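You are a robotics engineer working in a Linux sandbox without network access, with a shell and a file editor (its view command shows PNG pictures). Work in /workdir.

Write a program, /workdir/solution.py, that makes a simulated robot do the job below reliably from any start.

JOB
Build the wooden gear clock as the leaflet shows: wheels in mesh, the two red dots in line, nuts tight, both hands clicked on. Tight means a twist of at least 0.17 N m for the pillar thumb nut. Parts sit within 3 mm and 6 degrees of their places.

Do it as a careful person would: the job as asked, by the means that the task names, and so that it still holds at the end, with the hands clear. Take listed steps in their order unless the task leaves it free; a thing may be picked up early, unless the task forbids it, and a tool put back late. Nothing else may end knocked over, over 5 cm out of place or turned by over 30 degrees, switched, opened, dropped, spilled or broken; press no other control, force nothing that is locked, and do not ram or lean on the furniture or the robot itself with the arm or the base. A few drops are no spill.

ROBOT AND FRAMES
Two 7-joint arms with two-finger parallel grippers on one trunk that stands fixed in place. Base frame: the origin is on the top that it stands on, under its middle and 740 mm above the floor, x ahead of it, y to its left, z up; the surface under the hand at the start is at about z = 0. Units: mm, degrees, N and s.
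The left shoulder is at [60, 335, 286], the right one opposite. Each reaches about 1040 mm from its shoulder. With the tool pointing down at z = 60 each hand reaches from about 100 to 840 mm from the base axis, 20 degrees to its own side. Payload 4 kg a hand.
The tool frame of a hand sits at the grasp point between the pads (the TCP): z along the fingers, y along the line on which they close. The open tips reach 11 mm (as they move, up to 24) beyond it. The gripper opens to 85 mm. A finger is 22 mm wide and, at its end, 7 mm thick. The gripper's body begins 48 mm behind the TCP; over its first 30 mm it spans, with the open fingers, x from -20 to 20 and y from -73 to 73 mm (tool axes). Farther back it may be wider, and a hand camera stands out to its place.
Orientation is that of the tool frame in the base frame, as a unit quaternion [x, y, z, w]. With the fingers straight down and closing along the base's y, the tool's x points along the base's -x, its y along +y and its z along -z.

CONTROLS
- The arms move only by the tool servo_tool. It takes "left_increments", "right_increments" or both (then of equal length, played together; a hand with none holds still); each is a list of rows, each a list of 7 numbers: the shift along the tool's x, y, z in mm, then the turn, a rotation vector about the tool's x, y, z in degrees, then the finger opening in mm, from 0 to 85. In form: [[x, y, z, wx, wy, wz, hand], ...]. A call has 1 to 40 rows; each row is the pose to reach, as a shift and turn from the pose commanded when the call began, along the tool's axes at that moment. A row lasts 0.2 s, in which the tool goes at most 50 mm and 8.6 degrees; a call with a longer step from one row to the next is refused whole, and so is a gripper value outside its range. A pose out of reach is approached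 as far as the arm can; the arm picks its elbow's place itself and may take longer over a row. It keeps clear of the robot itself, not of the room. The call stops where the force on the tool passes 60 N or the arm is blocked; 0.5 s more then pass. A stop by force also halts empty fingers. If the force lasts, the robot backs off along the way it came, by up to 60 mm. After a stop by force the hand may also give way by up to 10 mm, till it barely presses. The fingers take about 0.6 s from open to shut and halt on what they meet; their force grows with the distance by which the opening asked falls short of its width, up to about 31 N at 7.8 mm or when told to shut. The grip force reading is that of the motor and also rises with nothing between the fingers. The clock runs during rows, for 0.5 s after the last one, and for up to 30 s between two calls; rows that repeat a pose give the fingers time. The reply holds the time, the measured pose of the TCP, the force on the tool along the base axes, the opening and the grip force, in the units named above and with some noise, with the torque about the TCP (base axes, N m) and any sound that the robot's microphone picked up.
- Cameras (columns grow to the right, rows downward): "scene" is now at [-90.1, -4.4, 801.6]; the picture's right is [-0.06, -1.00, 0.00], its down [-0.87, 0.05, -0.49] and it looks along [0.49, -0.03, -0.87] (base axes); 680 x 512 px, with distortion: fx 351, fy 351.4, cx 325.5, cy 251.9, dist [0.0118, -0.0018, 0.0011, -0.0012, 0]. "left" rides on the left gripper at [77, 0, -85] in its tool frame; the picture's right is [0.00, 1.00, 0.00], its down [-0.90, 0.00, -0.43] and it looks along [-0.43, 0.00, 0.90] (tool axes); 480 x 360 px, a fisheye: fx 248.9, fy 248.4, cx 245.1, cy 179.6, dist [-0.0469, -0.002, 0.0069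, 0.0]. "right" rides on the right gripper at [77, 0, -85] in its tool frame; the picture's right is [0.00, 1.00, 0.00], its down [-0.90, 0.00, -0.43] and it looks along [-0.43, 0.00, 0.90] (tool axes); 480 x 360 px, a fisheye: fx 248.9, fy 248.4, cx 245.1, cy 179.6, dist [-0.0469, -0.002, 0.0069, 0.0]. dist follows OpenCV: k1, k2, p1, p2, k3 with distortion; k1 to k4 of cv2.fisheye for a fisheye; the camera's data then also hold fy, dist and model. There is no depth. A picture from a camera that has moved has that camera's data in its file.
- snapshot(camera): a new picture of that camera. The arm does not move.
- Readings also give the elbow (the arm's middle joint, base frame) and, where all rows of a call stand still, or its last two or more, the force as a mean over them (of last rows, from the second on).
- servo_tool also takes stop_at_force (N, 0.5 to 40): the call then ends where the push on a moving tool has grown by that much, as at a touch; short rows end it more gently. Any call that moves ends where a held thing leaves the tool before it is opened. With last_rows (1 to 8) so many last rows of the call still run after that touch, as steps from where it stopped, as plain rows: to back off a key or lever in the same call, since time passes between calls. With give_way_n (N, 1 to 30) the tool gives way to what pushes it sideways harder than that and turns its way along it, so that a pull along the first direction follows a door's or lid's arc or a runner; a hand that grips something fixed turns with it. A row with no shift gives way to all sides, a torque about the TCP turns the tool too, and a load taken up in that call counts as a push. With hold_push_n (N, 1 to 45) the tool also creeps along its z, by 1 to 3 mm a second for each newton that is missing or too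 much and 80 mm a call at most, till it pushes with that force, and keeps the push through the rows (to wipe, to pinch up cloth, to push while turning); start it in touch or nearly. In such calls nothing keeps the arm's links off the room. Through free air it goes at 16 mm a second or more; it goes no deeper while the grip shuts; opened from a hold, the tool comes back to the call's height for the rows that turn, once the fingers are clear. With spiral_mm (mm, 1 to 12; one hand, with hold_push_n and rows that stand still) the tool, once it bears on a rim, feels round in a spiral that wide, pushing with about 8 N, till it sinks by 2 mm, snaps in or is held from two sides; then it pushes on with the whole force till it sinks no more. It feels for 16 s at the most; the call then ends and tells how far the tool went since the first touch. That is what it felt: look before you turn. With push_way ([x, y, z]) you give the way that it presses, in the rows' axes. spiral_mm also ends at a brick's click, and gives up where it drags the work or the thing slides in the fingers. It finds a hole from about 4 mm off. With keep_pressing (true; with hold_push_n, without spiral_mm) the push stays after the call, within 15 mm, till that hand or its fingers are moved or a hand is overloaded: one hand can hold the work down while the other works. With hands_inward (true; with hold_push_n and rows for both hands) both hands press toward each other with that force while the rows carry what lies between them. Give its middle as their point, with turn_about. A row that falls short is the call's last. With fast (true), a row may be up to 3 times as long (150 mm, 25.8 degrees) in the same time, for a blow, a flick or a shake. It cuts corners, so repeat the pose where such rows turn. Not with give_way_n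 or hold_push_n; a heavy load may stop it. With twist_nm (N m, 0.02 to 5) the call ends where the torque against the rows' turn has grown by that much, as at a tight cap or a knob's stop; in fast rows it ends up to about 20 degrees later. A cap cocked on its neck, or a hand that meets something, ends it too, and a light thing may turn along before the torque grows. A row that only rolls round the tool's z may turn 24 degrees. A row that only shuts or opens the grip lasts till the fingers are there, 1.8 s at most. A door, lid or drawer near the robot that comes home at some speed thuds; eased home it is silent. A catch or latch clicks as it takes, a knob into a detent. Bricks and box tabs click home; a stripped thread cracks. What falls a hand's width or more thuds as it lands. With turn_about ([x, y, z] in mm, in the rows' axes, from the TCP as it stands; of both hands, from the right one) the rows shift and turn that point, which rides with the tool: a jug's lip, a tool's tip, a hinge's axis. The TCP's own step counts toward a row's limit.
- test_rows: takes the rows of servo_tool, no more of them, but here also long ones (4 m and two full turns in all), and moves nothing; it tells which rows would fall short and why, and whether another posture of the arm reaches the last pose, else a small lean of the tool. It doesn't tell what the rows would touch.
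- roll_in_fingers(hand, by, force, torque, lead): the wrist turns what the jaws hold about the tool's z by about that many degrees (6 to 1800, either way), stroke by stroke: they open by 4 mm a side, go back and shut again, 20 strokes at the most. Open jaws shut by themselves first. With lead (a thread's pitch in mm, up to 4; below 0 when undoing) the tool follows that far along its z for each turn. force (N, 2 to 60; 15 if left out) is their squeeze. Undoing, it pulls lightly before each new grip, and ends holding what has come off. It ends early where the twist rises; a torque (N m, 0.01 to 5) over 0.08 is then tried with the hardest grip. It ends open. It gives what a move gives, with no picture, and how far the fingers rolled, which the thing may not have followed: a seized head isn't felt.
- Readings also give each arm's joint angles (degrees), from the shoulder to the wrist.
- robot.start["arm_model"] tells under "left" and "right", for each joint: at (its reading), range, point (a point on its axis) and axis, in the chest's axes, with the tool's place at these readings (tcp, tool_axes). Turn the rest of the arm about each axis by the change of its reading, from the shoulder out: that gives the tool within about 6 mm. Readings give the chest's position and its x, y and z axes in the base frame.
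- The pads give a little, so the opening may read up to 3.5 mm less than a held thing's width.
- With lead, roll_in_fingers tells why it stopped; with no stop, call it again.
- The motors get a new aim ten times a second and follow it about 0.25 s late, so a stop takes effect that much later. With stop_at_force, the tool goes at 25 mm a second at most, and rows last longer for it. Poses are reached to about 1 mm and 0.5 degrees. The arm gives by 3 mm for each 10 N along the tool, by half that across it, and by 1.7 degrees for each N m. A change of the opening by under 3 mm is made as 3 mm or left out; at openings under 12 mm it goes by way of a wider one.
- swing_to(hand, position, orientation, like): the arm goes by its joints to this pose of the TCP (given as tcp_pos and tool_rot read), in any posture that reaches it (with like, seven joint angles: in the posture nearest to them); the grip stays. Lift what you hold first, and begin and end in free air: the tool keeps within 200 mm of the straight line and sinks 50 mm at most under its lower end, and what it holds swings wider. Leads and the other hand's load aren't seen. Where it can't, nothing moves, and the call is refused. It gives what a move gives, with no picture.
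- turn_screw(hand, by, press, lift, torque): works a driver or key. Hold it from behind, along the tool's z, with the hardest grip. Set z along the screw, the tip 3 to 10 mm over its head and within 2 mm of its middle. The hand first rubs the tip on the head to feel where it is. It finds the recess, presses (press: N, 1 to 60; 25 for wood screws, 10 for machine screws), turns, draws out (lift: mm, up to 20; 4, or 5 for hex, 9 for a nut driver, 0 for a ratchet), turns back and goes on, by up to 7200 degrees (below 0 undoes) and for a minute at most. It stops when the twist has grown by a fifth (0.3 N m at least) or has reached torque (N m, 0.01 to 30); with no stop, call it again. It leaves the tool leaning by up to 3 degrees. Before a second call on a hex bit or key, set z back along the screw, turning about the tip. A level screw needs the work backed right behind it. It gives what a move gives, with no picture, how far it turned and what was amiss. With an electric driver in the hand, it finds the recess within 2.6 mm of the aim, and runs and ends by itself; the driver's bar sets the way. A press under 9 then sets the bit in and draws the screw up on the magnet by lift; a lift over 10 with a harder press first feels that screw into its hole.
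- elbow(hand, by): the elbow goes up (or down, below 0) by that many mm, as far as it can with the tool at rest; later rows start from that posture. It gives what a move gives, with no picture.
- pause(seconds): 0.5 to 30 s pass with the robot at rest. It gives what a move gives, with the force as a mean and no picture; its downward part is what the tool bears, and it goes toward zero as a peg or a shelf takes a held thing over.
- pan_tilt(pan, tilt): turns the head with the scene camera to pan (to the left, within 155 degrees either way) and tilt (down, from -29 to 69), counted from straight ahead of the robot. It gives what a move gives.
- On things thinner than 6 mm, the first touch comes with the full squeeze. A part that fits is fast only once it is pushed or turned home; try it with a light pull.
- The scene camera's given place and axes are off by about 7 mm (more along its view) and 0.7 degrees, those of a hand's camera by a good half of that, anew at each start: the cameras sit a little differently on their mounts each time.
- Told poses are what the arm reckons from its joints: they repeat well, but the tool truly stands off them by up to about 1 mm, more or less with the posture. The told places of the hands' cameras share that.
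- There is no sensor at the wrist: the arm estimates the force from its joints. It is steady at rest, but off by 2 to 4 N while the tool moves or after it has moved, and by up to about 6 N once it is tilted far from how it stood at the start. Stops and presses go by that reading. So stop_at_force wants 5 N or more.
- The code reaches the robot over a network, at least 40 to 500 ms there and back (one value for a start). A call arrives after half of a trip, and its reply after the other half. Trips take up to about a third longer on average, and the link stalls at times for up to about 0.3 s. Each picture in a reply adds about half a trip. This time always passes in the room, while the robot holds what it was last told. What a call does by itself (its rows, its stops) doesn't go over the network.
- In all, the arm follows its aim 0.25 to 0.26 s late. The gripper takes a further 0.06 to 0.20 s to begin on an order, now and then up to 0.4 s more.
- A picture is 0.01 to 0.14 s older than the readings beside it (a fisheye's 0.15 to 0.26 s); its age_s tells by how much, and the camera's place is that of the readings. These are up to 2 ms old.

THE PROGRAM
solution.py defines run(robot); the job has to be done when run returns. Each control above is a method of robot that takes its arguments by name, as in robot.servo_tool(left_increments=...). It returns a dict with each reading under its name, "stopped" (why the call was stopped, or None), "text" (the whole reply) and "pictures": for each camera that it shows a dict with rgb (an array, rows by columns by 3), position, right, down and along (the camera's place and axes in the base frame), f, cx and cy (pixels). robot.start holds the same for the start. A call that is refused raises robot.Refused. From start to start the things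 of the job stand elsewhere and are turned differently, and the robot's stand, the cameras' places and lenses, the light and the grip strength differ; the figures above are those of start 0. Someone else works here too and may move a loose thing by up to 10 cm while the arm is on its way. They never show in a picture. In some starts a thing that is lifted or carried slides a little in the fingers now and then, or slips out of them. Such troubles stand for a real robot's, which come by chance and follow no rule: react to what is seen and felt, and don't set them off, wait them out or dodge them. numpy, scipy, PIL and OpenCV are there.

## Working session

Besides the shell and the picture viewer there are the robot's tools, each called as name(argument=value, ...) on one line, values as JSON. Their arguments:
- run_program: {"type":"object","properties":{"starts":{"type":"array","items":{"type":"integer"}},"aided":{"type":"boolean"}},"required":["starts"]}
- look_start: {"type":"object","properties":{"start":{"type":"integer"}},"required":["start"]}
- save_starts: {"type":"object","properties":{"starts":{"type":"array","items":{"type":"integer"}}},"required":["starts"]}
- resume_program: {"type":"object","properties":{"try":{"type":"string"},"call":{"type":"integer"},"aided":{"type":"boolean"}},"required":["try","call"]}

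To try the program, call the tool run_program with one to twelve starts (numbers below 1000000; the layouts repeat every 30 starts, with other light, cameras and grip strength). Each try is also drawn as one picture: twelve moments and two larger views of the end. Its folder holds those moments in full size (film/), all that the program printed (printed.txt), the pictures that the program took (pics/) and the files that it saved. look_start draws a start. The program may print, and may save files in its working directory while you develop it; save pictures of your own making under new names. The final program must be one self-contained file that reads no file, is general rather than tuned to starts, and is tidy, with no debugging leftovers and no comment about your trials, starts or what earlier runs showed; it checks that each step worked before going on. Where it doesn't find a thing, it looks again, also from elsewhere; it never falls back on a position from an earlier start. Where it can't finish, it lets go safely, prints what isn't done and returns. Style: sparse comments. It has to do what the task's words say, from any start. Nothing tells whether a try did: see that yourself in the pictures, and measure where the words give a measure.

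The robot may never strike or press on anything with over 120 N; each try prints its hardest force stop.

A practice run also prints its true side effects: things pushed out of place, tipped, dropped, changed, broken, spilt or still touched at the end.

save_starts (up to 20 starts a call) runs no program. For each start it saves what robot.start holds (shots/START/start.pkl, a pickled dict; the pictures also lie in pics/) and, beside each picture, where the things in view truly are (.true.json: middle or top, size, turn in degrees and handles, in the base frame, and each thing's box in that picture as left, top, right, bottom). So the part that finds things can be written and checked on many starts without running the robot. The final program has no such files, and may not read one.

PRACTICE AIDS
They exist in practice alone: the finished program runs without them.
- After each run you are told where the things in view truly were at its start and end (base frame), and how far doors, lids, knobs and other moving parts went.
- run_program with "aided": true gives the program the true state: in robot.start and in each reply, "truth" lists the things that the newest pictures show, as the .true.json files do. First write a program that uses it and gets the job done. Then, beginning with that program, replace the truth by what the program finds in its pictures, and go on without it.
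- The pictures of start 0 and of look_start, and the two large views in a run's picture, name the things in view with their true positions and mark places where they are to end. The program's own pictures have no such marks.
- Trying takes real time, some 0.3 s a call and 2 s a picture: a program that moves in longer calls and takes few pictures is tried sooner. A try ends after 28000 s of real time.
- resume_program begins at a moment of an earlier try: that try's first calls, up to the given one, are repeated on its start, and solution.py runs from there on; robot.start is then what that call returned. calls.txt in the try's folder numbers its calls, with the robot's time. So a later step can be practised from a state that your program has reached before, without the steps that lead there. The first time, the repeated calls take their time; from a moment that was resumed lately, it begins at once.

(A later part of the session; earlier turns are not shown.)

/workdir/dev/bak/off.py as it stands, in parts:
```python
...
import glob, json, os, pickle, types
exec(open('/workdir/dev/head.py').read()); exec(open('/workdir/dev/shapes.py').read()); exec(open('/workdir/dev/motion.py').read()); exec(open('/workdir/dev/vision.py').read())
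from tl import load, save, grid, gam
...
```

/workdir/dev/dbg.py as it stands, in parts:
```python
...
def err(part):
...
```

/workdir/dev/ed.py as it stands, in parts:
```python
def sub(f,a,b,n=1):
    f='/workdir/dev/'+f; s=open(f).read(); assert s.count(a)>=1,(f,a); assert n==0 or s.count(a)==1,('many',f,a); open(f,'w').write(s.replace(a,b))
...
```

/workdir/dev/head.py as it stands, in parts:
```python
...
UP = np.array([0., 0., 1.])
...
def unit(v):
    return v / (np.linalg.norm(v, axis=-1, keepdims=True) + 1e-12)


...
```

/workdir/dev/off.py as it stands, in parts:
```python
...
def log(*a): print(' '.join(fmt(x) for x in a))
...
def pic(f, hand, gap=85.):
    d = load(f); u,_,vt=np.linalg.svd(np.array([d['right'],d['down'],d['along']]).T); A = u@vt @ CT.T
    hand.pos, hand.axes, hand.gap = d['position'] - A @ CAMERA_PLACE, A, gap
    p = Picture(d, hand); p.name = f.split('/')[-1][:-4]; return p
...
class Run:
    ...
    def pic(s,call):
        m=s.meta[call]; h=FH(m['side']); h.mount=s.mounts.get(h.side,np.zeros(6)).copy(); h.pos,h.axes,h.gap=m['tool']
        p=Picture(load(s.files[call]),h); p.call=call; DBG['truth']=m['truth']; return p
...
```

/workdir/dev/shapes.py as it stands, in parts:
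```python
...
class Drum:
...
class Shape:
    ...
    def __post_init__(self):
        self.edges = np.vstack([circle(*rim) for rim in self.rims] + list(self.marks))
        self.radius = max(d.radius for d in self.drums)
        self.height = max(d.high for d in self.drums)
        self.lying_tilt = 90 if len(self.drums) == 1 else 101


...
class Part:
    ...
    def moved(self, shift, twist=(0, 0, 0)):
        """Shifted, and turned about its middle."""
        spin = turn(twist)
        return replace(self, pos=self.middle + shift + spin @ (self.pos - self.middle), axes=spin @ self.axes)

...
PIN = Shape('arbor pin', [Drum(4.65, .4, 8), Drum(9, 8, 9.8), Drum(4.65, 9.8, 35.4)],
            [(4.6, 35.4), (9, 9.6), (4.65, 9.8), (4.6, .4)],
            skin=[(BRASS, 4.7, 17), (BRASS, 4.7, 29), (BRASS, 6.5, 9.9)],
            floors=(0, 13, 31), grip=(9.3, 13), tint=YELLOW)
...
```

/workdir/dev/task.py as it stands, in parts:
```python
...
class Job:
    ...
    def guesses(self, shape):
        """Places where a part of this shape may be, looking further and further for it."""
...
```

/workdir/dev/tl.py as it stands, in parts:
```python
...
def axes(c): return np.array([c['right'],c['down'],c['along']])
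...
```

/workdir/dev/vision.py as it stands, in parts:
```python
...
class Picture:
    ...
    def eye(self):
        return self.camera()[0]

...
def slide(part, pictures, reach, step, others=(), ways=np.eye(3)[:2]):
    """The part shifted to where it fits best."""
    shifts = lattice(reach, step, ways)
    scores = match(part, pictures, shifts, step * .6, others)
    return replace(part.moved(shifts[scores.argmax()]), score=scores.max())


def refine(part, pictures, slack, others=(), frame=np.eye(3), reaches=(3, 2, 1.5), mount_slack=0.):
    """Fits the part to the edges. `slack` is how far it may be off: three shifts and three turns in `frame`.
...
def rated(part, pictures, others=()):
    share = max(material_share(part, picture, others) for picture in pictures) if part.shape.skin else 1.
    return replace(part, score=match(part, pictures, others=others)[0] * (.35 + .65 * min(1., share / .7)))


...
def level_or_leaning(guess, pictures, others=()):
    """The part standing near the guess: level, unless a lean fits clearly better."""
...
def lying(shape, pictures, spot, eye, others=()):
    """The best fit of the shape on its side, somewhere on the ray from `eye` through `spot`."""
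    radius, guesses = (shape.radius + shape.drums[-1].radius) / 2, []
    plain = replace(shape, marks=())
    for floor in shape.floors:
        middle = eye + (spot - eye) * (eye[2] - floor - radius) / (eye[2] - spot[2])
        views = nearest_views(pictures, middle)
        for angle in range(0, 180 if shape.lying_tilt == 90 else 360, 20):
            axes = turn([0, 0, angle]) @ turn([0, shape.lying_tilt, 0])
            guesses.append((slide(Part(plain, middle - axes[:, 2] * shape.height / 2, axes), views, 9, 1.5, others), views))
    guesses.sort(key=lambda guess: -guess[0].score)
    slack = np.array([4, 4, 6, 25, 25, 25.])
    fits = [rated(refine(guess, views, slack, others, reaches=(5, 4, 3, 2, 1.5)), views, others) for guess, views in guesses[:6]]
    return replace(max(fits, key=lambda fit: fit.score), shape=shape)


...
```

View /workdir/v/a.png

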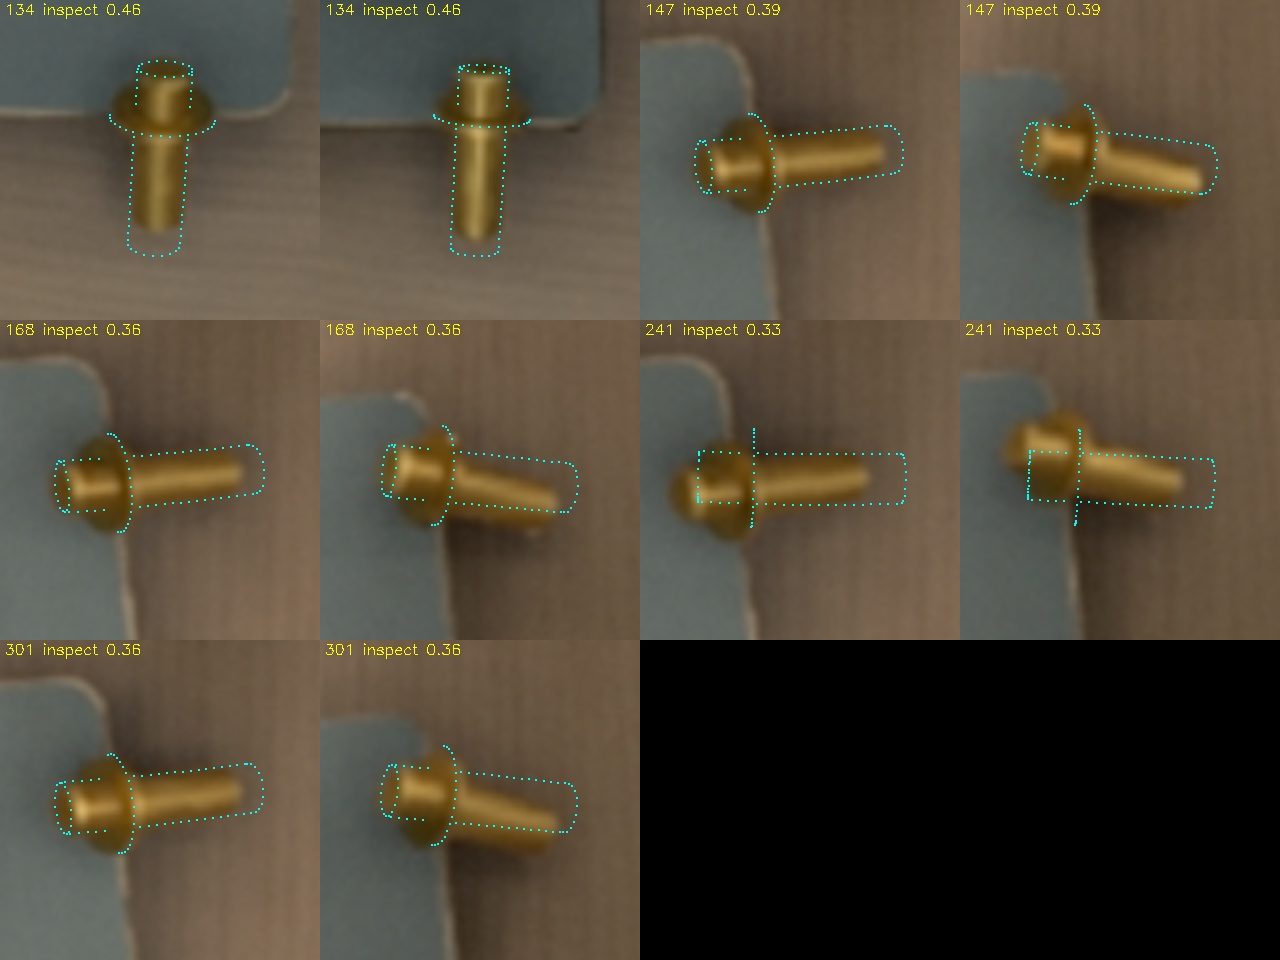

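```bash
cd /workdir/dev; cat ed.py; python3 - <<'E'
from ed import *
sub('vision.py','''    guesses.sort(key=lambda guess: -guess[0].score)
    slack = np.array([4, 4, 6, 25, 25, 25.])
    fits = [rated(refine(guess, views, slack, others, reaches=(5, 4, 3, 2, 1.5)), views, others) for guess, views in guesses[:6]]
''','''    fits = []
    for rank, (guess, views) in enumerate(sorted(guesses, key=lambda guess: -guess[0].score)[:6]):
        for dip in (0, 24, -24) if rank < 3 else (0,):
            fit = guess.moved(0, unit(np.cross(UP, guess.axes[:, 2])) * dip)
            fit = slide(fit, views, 6, 1.5, others, np.eye(3)) if dip else fit
            fits.append(rated(refine(fit, views, (4, 4, 6, 25, 25, 25), others, reaches=(5, 4, 3, 2, 1.5)), views, others))
''')
E
cat > t17.py <<'E'
from off import *
import time
if len(sys.argv)>1:
    PIN.rims=PIN.rims+[(9,8.1)]; PIN.__post_init__()
for run in ('022_start45','022_start80','022_start33','022_start61','017_start34'):
    r=Run(run); cs=[c for c in r.cases if c['tag']=='inspect' and c['part'].shape is PIN]
    for a,b in zip(cs[::2],cs[1::2]):
        ps=[r.pic(a['call']),r.pic(b['call'])]; t=time.time()
        f=lying(PIN,ps,a['prior'].middle,ps[0].eye,a['others']) if not a['part'].stands else level_or_leaning(a['prior'],ps,a['others'])
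        log(run,b['call'],'old',a['part'].tilt,a['part'].score,'new',f.tilt,f.score,err(f),time.time()-t)
E
python3 t17.py; python3 t17.py 1
```

```text
def sub(f,a,b,n=1):
    f='/workdir/dev/'+f; s=open(f).read(); assert s.count(a)>=1,(f,a); assert n==0 or s.count(a)==1,('many',f,a); open(f,'w').write(s.replace(a,b))
def between(f,a,b,new):
    f='/workdir/dev/'+f; s=open(f).read(); i=s.index(a); j=s.index(b,i) if b else len(s); open(f,'w').write(s[:i]+new+s[j:])
022_start45 134 old 112.3 0.46 new 127.3 0.57 ERR[0.00 0.60 -3.90] T127 0.87
022_start45 147 old 113.2 0.39 new 125.5 0.53 ERR[1.40 -0.40 1.20] T127 0.86
022_start45 168 old 110.7 0.36 new 125.4 0.53 ERR[1.10 -0.20 0.80] T127 0.86
022_start45 241 old 93.5 0.33 new 126.3 0.54 ERR[1.10 -0.20 1.30] T127 0.85
022_start45 301 old 111.4 0.36 new 126.1 0.54 ERR[1.20 -0.40 0.70] T127 0.85
022_start45 345 old 112.6 0.38 new 125.6 0.54 ERR[1.20 -0.30 0.60] T127 0.85
022_start45 353 old 120.8 0.43 new 79.3 0.24 ERR[58.1 25.2 24.0] T127 0.85
022_start45 361 old 110.0 0.35 new 125.9 0.53 ERR[1.40 -0.40 0.60] T127 0.85
022_start45 433 old 117.3 0.35 new 125.8 0.55 ERR[1.10 -0.40 -0.20] T127 0.86
022_start45 493 old 116.6 0.35 new 126.4 0.54 ERR[1.10 -0.30 0.60] T127 0.86
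022_start45 538 old 110.2 0.36 new 126.0 0.54 ERR[1.20 -0.20 0.80] T127 0.84
022_start45 566 old 117.7 0.36 new 125.1 0.53 ERR[1.50 -0.50 -0.50] T127 0.84
022_start45 619 old 117.6 0.35 new 125.6 0.55 ERR[1.10 -0.20 -0.10] T127 0.86
022_start45 680 old 115.9 0.35 new 125.6 0.56 ERR[1.20 -0.60 0.30] T127 0.86
022_start80 126 old 93.9 0.54 new 93.7 0.54 ERR[-0.60 1.20 -0.90] T99 0.94
022_start80 160 old 101.4 0.56 new 101.4 0.56 ERR[-0.30 1.40 0.50] T99 0.74
022_start80 192 old 0.00 0.59 new 0.00 0.59 ERR[-0.40 2.40 -0.70] T0 0.17
022_start33 129 old 0.00 0.58 new 0.00 0.58 ERR[0.90 -0.60 -1.30] T0 0.18
022_start61 127 old 0.00 0.62 new 0.00 0.62 ERR[1.30 0.80 -2.20] T0 0.19
022_start45 134 old 112.3 0.46 new 128.4 0.57 ERR[-0.10 0.50 -3.00] T127 1.05
022_start45 147 old 113.2 0.39 new 126.6 0.55 ERR[0.30 -0.50 0.30] T127 1.06
022_start45 168 old 110.7 0.36 new 125.8 0.55 ERR[0.10 -0.40 -0.20] T127 1.04
022_start45 241 old 93.5 0.33 new 128.4 0.55 ERR[0.10 -0.30 0.40] T127 1.03
022_start45 301 old 111.4 0.36 new 127.3 0.58 ERR[0.20 -0.40 -0.10] T127 1.01
022_start45 345 old 112.6 0.38 new 126.8 0.56 ERR[0.50 -0.40 -0.00] T127 1.01
022_start45 353 old 120.8 0.43 new 93.4 0.29 ERR[58.5 25.1 25.2] T127 1.01
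022_start45 361 old 110.0 0.35 new 127.6 0.55 ERR[0.40 -0.40 -0.40] T127 1.01
022_start45 433 old 117.3 0.35 new 127.0 0.57 ERR[0.20 -0.40 -0.90] T127 0.99
022_start45 493 old 116.6 0.35 new 128.5 0.55 ERR[0.20 -0.30 -0.30] T127 0.99
022_start45 538 old 110.2 0.36 new 125.6 0.56 ERR[-0.00 -0.40 -0.50] T127 1.00
022_start45 566 old 117.7 0.36 new 126.0 0.57 ERR[0.40 -0.60 -1.30] T127 0.98
022_start45 619 old 117.6 0.35 new 126.6 0.56 ERR[0.20 -0.40 -0.90] T127 0.99
022_start45 680 old 115.9 0.35 new 126.3 0.58 ERR[0.20 -0.70 -0.50] T127 0.99
022_start80 126 old 93.9 0.54 new 103.1 0.48 ERR[-0.70 1.20 1.70] T99 1.04
022_start80 160 old 101.4 0.56 new 99.5 0.49 ERR[-0.30 1.40 0.50] T99 0.81
022_start80 192 old 0.00 0.59 new 0.00 0.62 ERR[-0.40 2.10 -0.90] T0 0.19
022_start33 129 old 0.00 0.58 new 0.00 0.63 ERR[0.90 -0.40 -1.10] T0 0.19
022_start61 127 old 0.00 0.62 new 0.00 0.67 ERR[1.30 0.90 -2.00] T0 0.20Traceback (most recent call last):
  File "/workdir/dev/t17.py", line 6, in <module>
    r=Run(run); cs=[c for c in r.cases if c['tag']=='inspect' and c['part'].shape is PIN]
  File "/workdir/dev/off.py", line 25, in __init__
    s.dir=rundir(run); s.name=os.path.basename(s.dir); s.meta,s.cases=pickle.load(open(s.dir+'/cases.pkl','rb'))
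                                                                                  ~~~~^^^^^^^^^^^^^^^^^^^^^^^^^
FileNotFoundError: [Errno 2] No such file or directory: '/workdir/runs/017_start34/cases.pkl'
Traceback (most recent call last):
  File "/workdir/dev/t17.py", line 6, in <module>
    r=Run(run); cs=[c for c in r.cases if c['tag']=='inspect' and c['part'].shape is PIN]
  File "/workdir/dev/off.py", line 25, in __init__
    s.dir=rundir(run); s.name=os.path.basename(s.dir); s.meta,s.cases=pickle.load(open(s.dir+'/cases.pkl','rb'))
                                                                                  ~~~~^^^^^^^^^^^^^^^^^^^^^^^^^
FileNotFoundError: [Errno 2] No such file or directory: '/workdir/runs/017_start34/cases.pkl'
```

```bash
cd /workdir/dev; cat > t17.py <<'E'
from off import *
cases=[]
for run in ('022_start45','022_start80','022_start33','022_start61','022_start40'):
    r=Run(run); cs=[c for c in r.cases if c['tag']=='inspect' and c['part'].shape is PIN]
    for a,b in list(zip(cs[::2],cs[1::2]))[:3]:
        ps=[r.pic(a['call']),r.pic(b['call'])]
        f=lying(PIN,ps,a['prior'].middle,ps[0].eye,a['others']) if not a['part'].stands else level_or_leaning(a['prior'],ps,a['others'])
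        cases.append((f,ps,a['others']))
print([round(f.tilt) for f,_,_ in cases])
for lo,hi,rad,top,sh in [(None,9.6,9,35.4,4.65),(8.1,9.6,9,35.4,4.65),(8,10,9,35.4,4.65),(7.7,9.8,9,35.4,4.65),(8,10,8.8,35.4,4.65),(8,10,9.2,35.4,4.65),(8,10,9,36,4.65),(8,10,9,35.4,4.5),(8,10,9,35.4,4.8),(7.6,10.2,9,35.4,4.65),(8.3,9.6,9,35.4,4.65)]:
    S=replace(PIN,drums=[Drum(sh,.4,lo or 8),Drum(rad,lo or 8,hi+.1),Drum(sh,hi+.1,top)],rims=[(sh-.05,top),(rad,hi),(sh,hi+.1),(sh-.05,.4)]+([(rad,lo)] if lo else []))
    sc=[rated(refine(replace(f,shape=S),ps,(2,2,3,8,8,8) if not f.stands else (2,2,3,0,0,0),o),ps,o).score for f,ps,o in cases]
    log(lo,hi,rad,top,sh,np.array(sc),np.mean(sc))
E
python3 t17.py
```

```text
[127, 126, 125, 94, 101, 0, 0, 0, 0]
None 9.60 9 35.4 4.65 [0.57 0.53 0.53 0.52 0.55 0.59 0.58 0.62 0.60] 0.56
8.10 9.60 9 35.4 4.65 [0.57 0.55 0.55 0.46 0.49 0.62 0.63 0.67 0.65] 0.58
8 10 9 35.4 4.65 [0.56 0.54 0.54 0.46 0.49 0.62 0.62 0.67 0.65] 0.57
7.70 9.80 9 35.4 4.65 [0.56 0.55 0.54 0.44 0.49 0.62 0.62 0.67 0.65] 0.57
8 10 8.80 35.4 4.65 [0.57 0.56 0.55 0.45 0.50 0.60 0.60 0.63 0.63] 0.57
8 10 9.20 35.4 4.65 [0.54 0.53 0.53 0.44 0.49 0.65 0.64 0.69 0.66] 0.57
8 10 9 36 4.65 [0.56 0.54 0.53 0.44 0.50 0.62 0.62 0.66 0.65] 0.57
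8 10 9 35.4 4.50 [0.56 0.54 0.54 0.44 0.48 0.61 0.63 0.65 0.66] 0.57
8 10 9 35.4 4.80 [0.20 0.55 0.54 0.44 0.50 0.49 0.63 0.68 0.62] 0.52
7.60 10.2 9 35.4 4.65 [0.55 0.54 0.51 0.44 0.49 0.62 0.62 0.66 0.65] 0.56
8.30 9.60 9 35.4 4.65 [0.57 0.55 0.55 0.47 0.49 0.62 0.63 0.67 0.65] 0.58
```

```bash
cd /workdir; cat dev/x2.py; for r in 025 026 027; do echo == $r; cut -c1-150 runs/${r}_start61/log.txt | head -44; done
```

```text
def log(*a): pass
def tag_picture(p): pass
def run(robot):
    f=open('log.txt','w')
    def P(*a): print(*a,file=f,flush=True)
    def T():
        o=robot.snapshot(camera='right')
        L=[t for t in o['truth'] if 'plate' in t['name'] or ('nut' in t['name'] and t['centre'][2]>50)]
        return L[0]['centre'][:2],L[0]['yaw'],[t['yaw']-L[0]['yaw'] for t in L[1:]]
    def go(a,n,gap):
        return robot.servo_tool(right_increments=[[0,0,0,0,0,a*(i+1)/n,gap] for i in range(n)])
    def series(tag,a,n,gap,count):
        r=[go(a,n,gap) for _ in range(count)]
        tz=[o['right_wrist_torque'][2] for o in r]
        P(tag,a,'mean %.3f'%np.mean(tz[2:]),tz,'fz %.1f'%np.mean([o['right_ft_force'][2] for o in r]),r[-1]['right_finger_gap'],T())
    for _ in range(2):
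        series('free',-3,2,32,15); series('free',3,2,32,15)
    go(-45,2,32); go(0,3,0); P('closed',T())
    for k in range(3):
        o=go(24,1,0); P('fast 24',o['right_wrist_torque'],o['right_finger_gap'],T())
    o=go(0,2,32)
    st=pickle.loads(base64.b64decode(ARM)); robot.start.update(arm_model=st); robot.start.setdefault('stopped',None)
    h=Hand(robot,'right'); h.take_over(o); h.opening=36; h.shift(UP*50)
    c,yaw,_=T(); a=yaw+90+255; pos=np.array([*c,52+tip_reach(25)])+heading(a)*92.35
    y=h.turned_for(pos,a+90); P(pos,y,h.can_travel(pos,y,0,130))
    if not h.can_travel(pos,y,0,130): y=h.turned_for(pos,a-90)
    h.travel(pos+UP*30,y,0,130,gap=36); h.line(pos,step=4); h.set_gap(0); P('ring',h.gap,T())
    for _ in range(2):
        series('ring',-1.5,2,0,14); series('ring',1.5,2,0,14)
    go(0,2,36)
== 025
{'name': 'walnut back plate', 'centre': [324.0, -17.0, 35.0], 'size': [224.0, 224.0, 70.0], 'yaw': -97.0, 'tilt': 0, 'foot_top_z': [0.0, 70.0]}
0.25 765.7 fingers rolled: 1.0 | strokes: 2 | stopped: the twist at the wrist ros [380.0, -88.8, 84.6] ([([325.0, -16.0, 35.0], -98.0), ([381.0, -90.0
0.25 777.2 fingers rolled: 1.0 | strokes: 2 | stopped: the twist at the wrist ros [379.8, -89.4, 84.3] ([([332.0, -12.0, 35.0], -103.0), ([382.0, -90.
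0.25 788.4 fingers rolled: 1.0 | strokes: 2 | stopped: the twist at the wrist ros [379.7, -89.5, 84.3] ([([336.0, -10.0, 35.0], -106.0), ([381.0, -90.
0.32 800.5 fingers rolled: 8.0 | strokes: 2 | stopped: the twist at the wrist ros [378.9, -89.8, 84.3] ([([339.0, -8.0, 35.0], -109.0), ([380.0, -91.0
0.32 823.5 fingers rolled: 71.0 | strokes: 3 | stopped: the twist at the wrist ro [376.3, -87.9, 84.9] ([([359.0, 2.0, 35.0], -123.0), ([379.0, -89.0,
0.4 854.6 fingers rolled: 152.0 | strokes: 3 | stopped: the grip shut on nothing [373.4, -82.7, 84.3] ([([426.0, -16.0, 35.0], 174.0), ([355.0, -74.0,
0.4 857.1 fingers rolled: 0.0 | strokes: 0 | stopped: the jaws are shut, and hol [373.3, -82.8, 84.3] ([([426.0, -16.0, 35.0], 174.0), ([355.0, -74.0,
0.5 859.5 fingers rolled: 0.0 | strokes: 0 | stopped: the jaws are shut, and hol [373.4, -82.8, 84.2] ([([426.0, -16.0, 35.0], 174.0), ([355.0, -74.0,
== 026
-45 J7 -73.3 [0.0, 0.24, 0.07] [0.5, 0.6, 0.0] 31.5 0.2 ([324.0, -17.0], -97.0, [382.0, -89.0, 66.0], [61.0, 72.0], 1.0) []
0 J7 -73.3 [-0.09, 0.27, -0.16] [-0.5, -1.8, 2.8] 20.3 30.7 ([324.0, -17.0], -97.0, [382.0, -90.0, 66.0], [61.0, 72.0], 1.0) []
8 J7 -78.7 [0.25, 0.21, 0.24] [-1.6, -1.5, 1.4] 21.3 31.2 ([324.0, -17.0], -97.0, [381.0, -90.0, 66.0], [61.0, 72.0], 0.0) []
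8 J7 -85.0 [0.0, 0.11, 0.02] [-0.8, -2.4, 0.5] 21.7 30.9 ([324.0, -17.0], -97.0, [381.0, -90.0, 66.0], [61.0, 72.0], -5.0) []
8 J7 -91.2 [-0.18, 0.61, -0.13] [1.2, 0.2, 0.8] 21.7 31.1 ([324.0, -17.0], -97.0, [381.0, -90.0, 66.0], [61.0, 72.0], -13.0) []
8 J7 -97.3 [0.02, -0.03, 0.09] [-0.3, -4.0, 1.6] 21.7 31.1 ([324.0, -17.0], -97.0, [381.0, -90.0, 66.0], [61.0, 72.0], -22.0) []
8 J7 -103.1 [-0.26, 0.26, 0.04] [0.5, -2.0, 1.3] 21.7 31.0 ([324.0, -17.0], -97.0, [381.0, -90.0, 66.0], [61.0, 72.0], -28.0) []
8 J7 -109.4 [-0.06, -0.07, 0.21] [-1.5, -2.6, 2.0] 21.7 30.8 ([324.0, -16.0], -97.0, [381.0, -90.0, 66.0], [61.0, 72.0], -34.0) []
8 J7 -114.9 [0.02, 0.18, 0.18] [-0.3, -1.6, 2.0] 21.7 30.7 ([325.0, -16.0], -97.0, [381.0, -89.0, 66.0], [61.0, 72.0], -40.0) []
8 J7 -121.1 [0.09, 0.56, -0.04] [0.8, -0.6, 0.2] 22.0 30.8 ([324.0, -16.0], -97.0, [381.0, -90.0, 66.0], [61.0, 72.0], -45.0) []
8 J7 -127.7 [0.02, 0.13, -0.13] [-1.8, -0.3, 0.7] 22.0 30.7 ([324.0, -16.0], -97.0, [381.0, -90.0, 66.0], [61.0, 72.0], -46.0) []
8 J7 -133.2 [-0.09, 0.24, 0.03] [-2.0, -1.8, 2.9] 21.7 31.1 ([324.0, -17.0], -98.0, [381.0, -90.0, 66.0], [61.0, 72.0], -47.0) []
8 J7 -139.8 [-0.03, 0.32, -0.12] [0.4, -1.4, -0.3] 21.3 31.1 ([324.0, -17.0], -98.0, [381.0, -90.0, 66.0], [61.0, 72.0], -48.0) []
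8 J7 -145.6 [-0.08, 0.24, -0.1] [0.4, 0.1, 1.7] 20.3 30.7 ([324.0, -17.0], -98.0, [380.0, -90.0, 66.0], [61.0, 72.0], -48.0) []
8 J7 -152.6 [0.09, 0.13, -0.03] [0.3, -0.3, 0.0] 20.3 30.5 ([324.0, -17.0], -98.0, [380.0, -90.0, 66.0], [61.0, 72.0], -56.0) []
8 J7 -159.1 [0.13, 0.07, -0.08] [0.6, -1.6, 3.0] 20.3 31.1 ([324.0, -17.0], -98.0, [380.0, -90.0, 66.0], [61.0, 72.0], -64.0) []
8 J7 -160.9 [0.08, 0.42, 0.25] [-0.8, -3.4, 1.7] 21.3 31.2 ([324.0, -16.0], -98.0, [379.0, -90.0, 66.0], [61.0, 72.0], -65.0) []
8 J7 -161.4 [-0.15, -0.02, 0.02] [0.5, -0.2, 0.8] 21.7 31.1 ([324.0, -16.0], -99.0, [378.0, -90.0, 66.0], [61.0, 72.0], -64.0) []
back
-8 J7 -155.7 [0.09, -0.08, -0.07] [-1.5, -0.3, -0.7] 21.3 31.0 ([324.0, -16.0], -99.0, [378.0, -90.0, 66.0], [61.0, 72.0], -64.0) []
-8 J7 -149.2 [-0.05, 0.11, -0.23] [0.7, 3.7, 2.4] 20.3 31.1 ([324.0, -16.0], -99.0, [378.0, -91.0, 66.0], [61.0, 72.0], -63.0) []
-8 J7 -143.0 [0.16, 0.12, -0.02] [-3.0, 1.9, 0.6] 20.3 30.6 ([324.0, -17.0], -99.0, [378.0, -92.0, 66.0], [61.0, 72.0], -56.0) []
-8 J7 -136.7 [0.37, 0.15, -0.17] [-1.4, 1.9, 1.4] 20.3 30.5 ([324.0, -17.0], -99.0, [379.0, -92.0, 66.0], [61.0, 72.0], -48.0) []
-8 J7 -130.4 [-0.13, 0.26, -0.1] [0.8, 2.6, 0.6] 20.6 30.7 ([325.0, -19.0], -99.0, [379.0, -93.0, 66.0], [61.0, 72.0], -43.0) []
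-8 J7 -124.8 [-0.04, 0.14, -0.37] [0.4, 1.0, 2.6] 20.6 30.3 ([325.0, -19.0], -99.0, [379.0, -93.0, 66.0], [61.0, 72.0], -39.0) []
-8 J7 -118.3 [-0.02, -0.1, -0.16] [-1.0, -0.3, 1.1] 21.7 30.6 ([325.0, -19.0], -98.0, [381.0, -93.0, 66.0], [61.0, 72.0], -36.0) []
-8 J7 -112.7 [0.36, 0.37, -0.4] [-1.0, -2.5, 1.3] 21.7 31.0 ([325.0, -19.0], -98.0, [381.0, -92.0, 66.0], [61.0, 72.0], -31.0) []
-8 J7 -106.0 [0.1, 0.14, -0.13] [-0.2, -0.9, 0.9] 21.7 31.0 ([325.0, -19.0], -98.0, [381.0, -92.0, 66.0], [61.0, 72.0], -23.0) []
-8 J7 -99.7 [0.06, 0.11, -0.21] [-0.2, 1.0, 1.8] 21.7 30.9 ([326.0, -19.0], -97.0, [382.0, -92.0, 66.0], [61.0, 72.0], -18.0) []
0 J7 -99.7 [-0.03, 0.13, -0.15] [0.4, 0.2, 1.9] 31.5 0.0 ([326.0, -19.0], -97.0, [382.0, -92.0, 66.0], [61.0, 72.0], -18.0) []
0.3 816.1 fingers rolled: 21.0 | strokes: 2 | stopped: the twist at the wrist ro [379.9, -87.2, 84.4] ([344.0, -8.0], -113.0, [380.0, -93.0, 66.0], [6
== 027
free -3 mean -0.098 [-0.02, -0.16, -0.1, 0.06, -0.08, -0.23, -0.09, -0.07, 0.01, -0.18, -0.14, -0.22, -0.04, -0.08, -0.11] fz 0.7 31.5 ([324.0, -17.0]
free 3 mean -0.142 [-0.14, -0.16, -0.25, -0.1, -0.12, -0.1, -0.06, -0.16, -0.11, -0.29, -0.01, -0.12, -0.26, -0.16, -0.11] fz 0.9 31.5 ([324.0, -17.0]
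free -3 mean -0.116 [-0.14, -0.13, -0.21, -0.02, -0.28, -0.12, -0.14, -0.15, -0.02, -0.16, -0.04, -0.08, -0.01, -0.08, -0.2] fz 1.2 31.5 ([324.0, -17.
free 3 mean -0.122 [-0.02, -0.09, -0.12, -0.06, -0.16, -0.23, -0.19, -0.15, -0.05, -0.16, -0.11, -0.18, -0.03, -0.09, -0.05] fz 1.1 31.5 ([324.0, -17.
closed ([324.0, -17.0], -97.0, [1.0])
fast 24 [-0.15, 0.41, 0.0] 21.3 ([324.0, -17.0], -97.0, [-15.0])
fast 24 [0.09, 0.15, -0.06] 22.0 ([324.0, -17.0], -97.0, [-20.0])
fast 24 [0.16, 0.3, 0.19] 20.6 ([325.0, -16.0], -98.0, [-20.0])
[ 288.91598028 -101.00862322   75.62915551] -23.0 False
ring 25.9 ([325.0, -16.0], -98.0, [-20.0])
ring -1.5 mean -0.497 [-0.21, -0.55, -0.62, -0.51, -0.5, -0.43, -0.46, -0.35, -0.56, -0.47, -0.54, -0.53, -0.54, -0.45] fz 1.3 25.9 ([299.0, -9.0], -8
ring 1.5 mean 0.287 [0.04, 0.25, 0.38, 0.26, 0.05, 0.3, 0.18, 0.22, 0.24, 0.35, 0.4, 0.36, 0.25, 0.46] fz 1.0 25.9 ([323.0, -15.0], -97.0, [-20.0])
ring -1.5 mean -0.478 [-0.04, -0.14, -0.42, -0.39, -0.61, -0.64, -0.62, -0.38, -0.41, -0.51, -0.4, -0.48, -0.54, -0.34] fz 1.1 25.9 ([300.0, -9.0], -8
ring 1.5 mean 0.239 [-0.05, 0.12, 0.25, 0.35, 0.44, 0.46, 0.06, 0.14, 0.22, 0.16, 0.11, 0.25, 0.31, 0.12] fz 1.1 25.9 ([323.0, -15.0], -98.0, [-19.0])
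```

```bash
cd /workdir; cat runs/025_start61/log.txt | cut -c1-330; tail -2 runs/026_start61/log.txt | cut -c1-330; grep -h -E 'rolled|^[0-9]+ [0-9]+s nut' runs/022_start{33,40,61}/log.txt | cut -c1-250 | sed 's/the twist at the wrist/TW/' | head -48; grep -n -i -A3 'roll' runs/026_start61/calls.txt | tail -8 | cut -c1-400
```

```text
{'name': 'walnut back plate', 'centre': [324.0, -17.0, 35.0], 'size': [224.0, 224.0, 70.0], 'yaw': -97.0, 'tilt': 0, 'foot_top_z': [0.0, 70.0]}
0.25 765.7 fingers rolled: 1.0 | strokes: 2 | stopped: the twist at the wrist ros [380.0, -88.8, 84.6] ([([325.0, -16.0, 35.0], -98.0), ([381.0, -90.0, 66.0], -99.0)], -1.0)
0.25 777.2 fingers rolled: 1.0 | strokes: 2 | stopped: the twist at the wrist ros [379.8, -89.4, 84.3] ([([332.0, -12.0, 35.0], -103.0), ([382.0, -90.0, 66.0], -103.0)], 0.0)
0.25 788.4 fingers rolled: 1.0 | strokes: 2 | stopped: the twist at the wrist ros [379.7, -89.5, 84.3] ([([336.0, -10.0, 35.0], -106.0), ([381.0, -90.0, 66.0], -103.0)], 3.0)
0.32 800.5 fingers rolled: 8.0 | strokes: 2 | stopped: the twist at the wrist ros [378.9, -89.8, 84.3] ([([339.0, -8.0, 35.0], -109.0), ([380.0, -91.0, 66.0], -117.0)], -8.0)
0.32 823.5 fingers rolled: 71.0 | strokes: 3 | stopped: the twist at the wrist ro [376.3, -87.9, 84.9] ([([359.0, 2.0, 35.0], -123.0), ([379.0, -89.0, 66.0], -134.0)], -11.0)
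0.4 854.6 fingers rolled: 152.0 | strokes: 3 | stopped: the grip shut on nothing [373.4, -82.7, 84.3] ([([426.0, -16.0, 35.0], 174.0), ([355.0, -74.0, 66.0], 163.0)], -11.0)
0.4 857.1 fingers rolled: 0.0 | strokes: 0 | stopped: the jaws are shut, and hol [373.3, -82.8, 84.3] ([([426.0, -16.0, 35.0], 174.0), ([355.0, -74.0, 66.0], 163.0)], -11.0)
0.5 859.5 fingers rolled: 0.0 | strokes: 0 | stopped: the jaws are shut, and hol [373.4, -82.8, 84.2] ([([426.0, -16.0, 35.0], 174.0), ([355.0, -74.0, 66.0], 163.0)], -11.0)
0 J7 -99.7 [-0.03, 0.13, -0.15] [0.4, 0.2, 1.9] 31.5 0.0 ([326.0, -19.0], -97.0, [382.0, -92.0, 66.0], [61.0, 72.0], -18.0) []
0.3 816.1 fingers rolled: 21.0 | strokes: 2 | stopped: the twist at the wrist ro [379.9, -87.2, 84.4] ([344.0, -8.0], -113.0, [380.0, -93.0, 66.0], [61.0, 72.0], -20.0)
446 556s nut [374.3 -81.7 66.7] 0.57 ERR[0.30 -0.70 0.20] T0
450 595s rolled [-0.47 -1.09 -0.83] 32.6 None [[walnut b [307.0 -18.0 35.0] -89.0 0] [pillar t [373.0 -83.0 71.0] 91.0 0]]
452 639s rolled [-0.47 -1.59 -2.13] 32.3 None [[walnut b [307.0 -19.0 35.0] -90.0 0] [pillar t [373.0 -84.0 69.0] -87.0 0]]
454 682s rolled [-0.87 -1.39 -2.63] 32.3 None [[walnut b [307.0 -18.0 35.0] -90.0 0] [pillar t [373.0 -83.0 68.0] 105.0 0]]
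456 726s rolled [-1.27 -1.19 -4.33] 31.7 None [[walnut b [307.0 -18.0 35.0] -90.0 0] [pillar t [373.0 -83.0 66.0] -75.0 0]]
458 738s rolled [-1.17 -1.39 -4.53] 31.7 TW rose to the torque asked for [[walnut b [307.0 -18.0 35.0] -90.0 0] [pillar t [373.0 -83.0 66.0] -101.0 0]]
579 921s nut [347.4 82.1 67.0] 0.66 ERR[1.40 -0.90 0.50] T0
583 960s rolled [-0.89 1.54 -2.37] 31.7 None [[walnut b [316.0 -4.00 35.0] -95.0 0] [pillar t [347.0 83.0 71.0] 25.0 0]]
585 1004s rolled [-1.19 1.94 -3.77] 31.7 None [[walnut b [316.0 -4.00 35.0] -94.0 0] [pillar t [346.0 84.0 69.0] -154.0 0]]
587 1048s rolled [-1.09 3.04 -5.27] 31.7 None [[walnut b [316.0 -3.00 35.0] -94.0 0] [pillar t [346.0 85.0 68.0] 26.0 0]]
589 1092s rolled [-1.49 3.94 -6.07] 31.7 None [[walnut b [316.0 -2.00 35.0] -94.0 0] [pillar t [346.0 85.0 66.0] -154.0 0]]
591 1104s rolled [-0.99 4.14 -5.97] 31.7 TW rose to the torque asked for [[walnut b [315.0 -2.00 35.0] -95.0 0] [pillar t [346.0 86.0 66.0] -168.0 0]]
643 1157s nut [224.6 -18.1 67.3] 0.69 ERR[0.60 -0.10 0.80] T0
647 1195s rolled [-0.06 -0.87 -1.54] 32.6 None [[walnut b [315.0 -2.00 35.0] -95.0 0] [pillar t [224.0 -18.0 71.0] 23.0 0]]
649 1239s rolled [-0.56 -1.27 -2.84] 32.6 None [[walnut b [315.0 -2.00 35.0] -95.0 0] [pillar t [224.0 -19.0 69.0] -157.0 0]]
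651 1283s rolled [-0.46 -0.37 -3.74] 32.3 None [[walnut b [315.0 -2.00 35.0] -95.0 0] [pillar t [224.0 -19.0 68.0] 25.0 0]]
653 1328s rolled [-1.36 -0.77 -5.04] 32.6 None [[walnut b [315.0 -2.00 35.0] -95.0 0] [pillar t [224.0 -19.0 66.0] -145.0 0]]
655 1349s rolled [-1.16 -0.77 -5.14] 31.7 TW rose to the torque asked for [[walnut b [315.0 -2.00 35.0] -95.0 0] [pillar t [224.0 -19.0 66.0] -167.0 0]]
435 490s nut [399.9 -74.1 67.5] 0.75 ERR[-0.10 -0.10 1.00] T0
439 529s rolled [-0.54 -0.20 -1.75] 32.3 None [[walnut b [334.0 -9.00 35.0] -90.0 0] [pillar t [399.0 -75.0 71.0] 104.0 0]]
441 572s rolled [0.26 -0.60 -3.05] 31.3 None [[walnut b [334.0 -9.00 35.0] -90.0 0] [pillar t [399.0 -75.0 69.0] -75.0 0]]
443 616s rolled [-0.74 -0.90 -4.35] 31.3 None [[walnut b [334.0 -9.00 35.0] -90.0 0] [pillar t [399.0 -75.0 68.0] 104.0 0]]
445 661s rolled [-1.14 -1.00 -4.95] 31.3 None [[walnut b [334.0 -9.00 35.0] -90.0 0] [pillar t [399.0 -75.0 66.0] -75.0 0]]
447 672s rolled [-0.84 -1.00 -5.05] 31.3 TW rose to the torque asked for [[walnut b [334.0 -9.00 35.0] -90.0 0] [pillar t [399.0 -75.0 66.0] -97.0 0]]
536 757s nut [357.1 80.3 67.6] 0.74 ERR[-1.90 0.30 1.10] T0
540 796s rolled [1.79 1.31 -2.37] 31.3 None [[walnut b [334.0 -8.00 35.0] -90.0 0] [pillar t [359.0 82.0 71.0] -63.0 0]]
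542 840s rolled [1.49 1.51 -4.37] 31.3 None [[walnut b [334.0 -7.00 35.0] -90.0 0] [pillar t [358.0 82.0 69.0] 116.0 0]]
544 884s rolled [1.29 2.41 -5.77] 31.3 None [[walnut b [334.0 -7.00 35.0] -90.0 0] [pillar t [359.0 82.0 68.0] -64.0 0]]
546 936s rolled [1.69 2.91 -6.27] 31.3 TW rose to the torque asked for [[walnut b [334.0 -7.00 35.0] -91.0 0] [pillar t [359.0 82.0 66.0] 116.0 0]]
600 993s nut [244.5 -28.7 67.8] 0.76 ERR[0.50 0.30 1.30] T0
604 1031s rolled [0.21 0.19 -1.35] 31.3 None [[walnut b [334.0 -6.00 35.0] -91.0 0] [pillar t [244.0 -29.0 71.0] 81.0 0]]
606 1075s rolled [-0.49 -0.81 -2.25] 31.3 None [[walnut b [333.0 -7.00 35.0] -91.0 0] [pillar t [244.0 -29.0 69.0] -100.0 0]]
608 1120s rolled [-0.39 -0.81 -2.35] 31.3 None [[walnut b [333.0 -7.00 35.0] -91.0 0] [pillar t [243.0 -29.0 68.0] 80.0 0]]
610 1164s rolled [-0.59 -1.21 -3.45] 31.6 None [[walnut b [333.0 -7.00 35.0] -91.0 0] [pillar t [244.0 -29.0 66.0] -99.0 0]]
612 1183s rolled [-0.39 -0.91 -3.35] 31.6 TW rose to the torque asked for [[walnut b [333.0 -7.00 35.0] -91.0 0] [pillar t [244.0 -30.0 66.0] -108.0 0]]
439 561s nut [384.5 -84.5 66.3] 0.70 ERR[-0.50 -0.50 -0.20] T0
443 600s rolled [-0.53 -0.65 -2.65] 32.5 None [[walnut b [325.0 -15.0 35.0] -94.0 0] [pillar t [385.0 -85.0 71.0] 103.0 0]]
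445 645s rolled [-1.73 -1.55 -5.05] 31.5 None [[walnut b [325.0 -15.0 35.0] -95.0 0] [pillar t [385.0 -86.0 69.0] -76.0 0]]
447 690s rolled [-1.73 -1.75 -7.65] 31.5 None [[walnut b [325.0 -15.0 35.0] -95.0 0] [pillar t [385.0 -86.0 68.0] 104.0 0]]
449 764s rolled [-5.33 -5.65 -7.25] 31.5 TW rose to the torque asked for [[walnut b [329.0 -13.0 35.0] -101.0 0] [pillar t [381.0 -90.0 66.0] -104.0 0]]
447-447 690.4 s snapshot
448:448 754.3 s roll_in_fingers
449-449 754.5 s snapshot
450-450 755.8 s servo_tool
451-451 755.9 s snapshot
--
508:508 816.1 s roll_in_fingers
509-509 816.3 s snapshot
```

```bash
cd /workdir; grep -E 'grip |nut \[' runs/022_start40/log.txt | awk '$1>380 && $1<460' | cut -c1-120; sed -n 444,450p runs/022_start40/calls.txt
cat > solution.py <<'E'
import numpy as np
def run(robot):
    f=open('log.txt','w')
    def P(*a): print(*a,file=f,flush=True)
    def T():
        o=robot.snapshot(camera='right')
        L=[t for t in o['truth'] if 'plate' in t['name'] or ('nut' in t['name'] and t['centre'][2]>50)]
        return L[0]['centre'][:2],L[0]['yaw'],[(t['centre'][:2],t['yaw']-L[0]['yaw']) for t in L[1:]]
    def go(a,n,gap,z=0):
        return robot.servo_tool(right_increments=[[0,0,z*(i+1)/n,0,0,a*(i+1)/n,gap] for i in range(n)])
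    def series(tag,a,n,gap,count):
        r=[go(a,n,gap) for _ in range(count)]
        tz=[o['right_wrist_torque'][2] for o in r]
        P(tag,'%.3f'%np.mean(tz),np.mean([o['right_ft_force'] for o in r],0).round(1).tolist(),r[-1]['right_finger_gap'],r[-1]['right_joint angles'][6],T(),[l for o in r for l in o['text'].splitlines() if l.startswith('heard')])
    P(robot.start['right_tcp_pos'],robot.start['right_joint angles'],T())
    go(-40,4,32,-1)
    series('free',-1.5,1,32,14); series('free',1.5,1,32,14)
    o=go(0,3,0); P('closed',o['right_tcp_pos'],o['right_finger_gap'],T())
    for k in range(12): series('on',1.5,1,0,6)
    go(0,2,32); P('open',T()); go(0,3,0); P('closed',T())
    for k in range(12): series('off',-1.5,1,0,6)
    go(0,2,32); P('open',T())
    for tq in (.25,.25,.3):
        o=robot.roll_in_fingers(hand='right',by=200,force=15,torque=tq,lead=1.)
        P(tq,o['time'],o['right_tcp_pos'],o['stopped'],[l for l in o['text'].splitlines() if 'roll' in l or 'strokes' in l],T())
E
```

```text
400 456s inspected right thumb nut [248.5 -214.7 14.9] 0.00 -0.01 0.76 [0.76] ERR[0.50 0.30 -0.60] T0
401 456s grip right 13.4 [248.4 -214.6 42.1] -22.5 -8 to seat
435 490s nut [399.9 -74.1 67.5] 0.75 ERR[-0.10 -0.10 1.00] T0
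444 660.6 s roll_in_fingers
445 660.7 s snapshot
446 672.5 s roll_in_fingers
447 672.5 s snapshot
448 673.3 s servo_tool
449 674.3 s servo_tool
450 675.6 s servo_tool
```

resume_program(try="022_start40", call=447, aided=true)

```text
start 40: the program ran to its end; ended at 868 s after 214 calls; force stops 0; side effects: none; picture: runs/028_start40/film.png
truly, at the start (base frame, mm): walnut back plate middle [333.0, -10.0, 35.0], turned -90.0 degrees; brass arbor pin middle [337.0, 157.0, 30.0], turned -4.0 degrees; cannon pinion middle [393.0, 180.0, 44.0], turned -90.0 degrees; minute wheel middle [281.0, 290.0, 30.0], turned -90.0 degrees; hour wheel middle [403.0, 290.0, 38.0], turned -90.0 degrees; chapter ring middle [403.0, -275.0, 23.0], turned -90.0 degrees; ring pillar middle [248.0, -175.0, 27.0], turned -90.0 degrees; ring pillar middle [248.0, -255.0, 27.0], turned -90.0 degrees; ring pillar middle [248.0, -335.0, 27.0], turned -90.0 degrees; pillar thumb nut middle [248.0, -215.0, 21.0], turned -90.0 degrees; pillar thumb nut middle [248.0, -295.0, 21.0], turned -90.0 degrees; pillar thumb nut middle [169.0, -366.0, 6.0], turned 123.0 degrees; short black pointer middle [388.0, -249.0, 23.0], turned -90.0 degrees; long black pointer middle [404.0, -301.0, 23.0], turned -90.0 degrees; chapter ring board middle [363.0, -275.0, 12.0], turned -90.0 degrees; gear clock leaflet middle [621.0, 36.0, 133.0], turned -89.0 degrees
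truly, at the end (base frame, mm): walnut back plate middle [445.0, -17.0, 35.0], turned -173.0 degrees; brass arbor pin middle [482.0, 31.0, 41.0], turned -92.0 degrees; cannon pinion middle [445.0, -17.0, 59.0], turned -165.0 degrees; minute wheel middle [482.0, 31.0, 43.0], turned -170.0 degrees; hour wheel middle [446.0, -16.0, 60.0], turned -162.0 degrees; chapter ring middle [445.0, -17.0, 58.0], turned -173.0 degrees; ring pillar middle [410.0, 69.0, 43.0], turned -171.0 degrees; ring pillar middle [389.0, -90.0, 43.0], turned -172.0 degrees; ring pillar middle [537.0, -29.0, 43.0], turned 177.0 degrees; pillar thumb nut middle [389.0, -90.0, 66.0], turned 165.0 degrees; pillar thumb nut middle [248.0, -295.0, 21.0], turned -90.0 degrees; pillar thumb nut middle [169.0, -366.0, 6.0], turned 123.0 degrees; short black pointer middle [388.0, -249.0, 23.0], turned -90.0 degrees; long black pointer middle [404.0, -301.0, 23.0], turned -90.0 degrees; chapter ring board middle [363.0, -275.0, 12.0], turned -90.0 degrees; gear clock leaflet middle [643.0, 35.0, 133.0], turned -87.0 degrees
```

```bash
cd /workdir; cut -c1-260 runs/028_start40/log.txt
```

```text
[399.1, -75.0, 87.6] [70.6, 39.8, 50.3, 110.8, -41.0, 47.9, -161.9] ([334.0, -9.0], -90.0, [([399.0, -75.0], -7.0)])
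free 0.098 [-1.1, 0.1, -0.4] 31.3 -112.8 ([334.0, -9.0], -90.0, [([399.0, -75.0], -7.0)]) []
free 0.098 [-1.6, -0.4, -0.7] 31.3 -129.9 ([334.0, -9.0], -90.0, [([399.0, -75.0], -7.0)]) []
closed [399.0, -75.0, 88.8] 20.7 ([334.0, -9.0], -90.0, [([399.0, -75.0], -7.0)])
on 0.510 [-2.5, -2.9, 0.1] 20.7 -136.3 ([334.0, -8.0], -92.0, [([398.0, -76.0], -13.0)]) []
on 0.385 [-3.0, -1.1, -0.3] 21.8 -144.0 ([335.0, -8.0], -92.0, [([398.0, -76.0], -14.0)]) []
on 0.260 [-1.2, -1.7, 0.2] 22.1 -151.1 ([335.0, -8.0], -92.0, [([397.0, -76.0], -15.0)]) []
on 0.128 [-1.7, 0.6, -0.1] 21.8 -158.8 ([335.0, -8.0], -92.0, [([397.0, -76.0], -15.0)]) []
on -0.043 [-0.3, -1.7, -0.0] 20.7 -166.5 ([335.0, -8.0], -92.0, [([397.0, -76.0], -14.0)]) []
on 0.202 [-0.8, -1.3, 0.2] 20.4 -168.2 ([334.0, -7.0], -93.0, [([396.0, -76.0], -14.0)]) []
on 0.467 [-2.5, -2.3, -0.6] 21.1 -172.5 ([335.0, -4.0], -95.0, [([395.0, -75.0], -15.0)]) []
on 0.430 [-2.1, -3.2, -0.5] 22.1 -174.7 ([335.0, -3.0], -95.0, [([394.0, -74.0], -16.0)]) []
on 0.263 [-2.1, -3.3, -0.4] 22.1 -175.1 ([335.0, -2.0], -95.0, [([394.0, -73.0], -16.0)]) []
on 0.005 [-0.5, -1.2, -0.8] 21.8 -175.6 ([335.0, -3.0], -96.0, [([393.0, -75.0], -16.0)]) []
on -0.012 [-1.8, 1.6, -0.8] 21.8 -175.7 ([335.0, -8.0], -98.0, [([391.0, -82.0], -15.0)]) []
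on 0.010 [-1.8, 2.3, -1.3] 21.8 -175.7 ([337.0, -12.0], -100.0, [([390.0, -88.0], -15.0)]) []
open ([337.0, -13.0], -100.0, [([390.0, -88.0], -15.0)])
closed ([337.0, -13.0], -100.0, [([390.0, -88.0], -15.0)])
off -0.170 [1.2, 0.6, -0.2] 22.1 -168.5 ([337.0, -13.0], -100.0, [([390.0, -89.0], -15.0)]) []
off -0.117 [0.0, 1.1, -0.8] 21.8 -160.5 ([336.0, -13.0], -100.0, [([389.0, -89.0], -15.0)]) []
off 0.075 [-1.2, 0.6, -1.1] 20.7 -150.9 ([337.0, -14.0], -101.0, [([389.0, -90.0], -14.0)]) []
off -0.150 [-1.0, 1.1, -0.9] 20.7 -142.6 ([335.0, -16.0], -99.0, [([389.0, -91.0], -14.0)]) []
off -0.295 [-0.2, 1.8, -0.9] 20.7 -133.7 ([334.0, -17.0], -98.0, [([389.0, -91.0], -7.0)]) []
off -0.112 [-0.8, 3.2, -0.1] 20.7 -124.9 ([333.0, -18.0], -98.0, [([389.0, -91.0], 3.0)]) []
off 0.020 [-1.4, 3.5, 1.6] 20.4 -115.9 ([333.0, -18.0], -98.0, [([389.0, -92.0], 12.0)]) []
off 0.030 [-2.0, 3.1, 0.2] 20.4 -106.9 ([334.0, -18.0], -98.0, [([389.0, -92.0], 24.0)]) []
off 0.028 [-3.9, 2.9, 0.4] 20.4 -98.4 ([334.0, -19.0], -99.0, [([389.0, -93.0], 33.0)]) []
off 0.020 [-3.6, 2.9, 2.2] 20.4 -89.4 ([335.0, -19.0], -99.0, [([389.0, -94.0], 43.0)]) []
off 0.068 [-4.6, 1.1, 0.7] 20.4 -80.4 ([336.0, -20.0], -98.0, [([391.0, -95.0], 51.0)]) []
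off 0.058 [-5.0, -0.1, 1.5] 20.4 -72.0 ([336.0, -21.0], -98.0, [([392.0, -95.0], 60.0)]) []
open ([336.0, -21.0], -98.0, [([392.0, -95.0], 60.0)])
0.25 841.9 [391.7, -90.3, 87.3] None ['fingers rolled: 200.0', 'strokes: 4'] ([439.0, -15.0], -167.0, [([390.0, -93.0], 337.0)])
0.25 856.2 [389.7, -91.0, 86.9] the twist at the wrist rose to the torque asked for ['fingers rolled: 38.0', 'strokes: 2'] ([442.0, -15.0], -169.0, [([389.0, -91.0], 337.0)])
0.3 867.5 [389.4, -90.6, 86.7] the twist at the wrist rose to the torque asked for ['fingers rolled: 1.0', 'strokes: 2'] ([445.0, -17.0], -173.0, [([389.0, -90.0], 338.0)])
```

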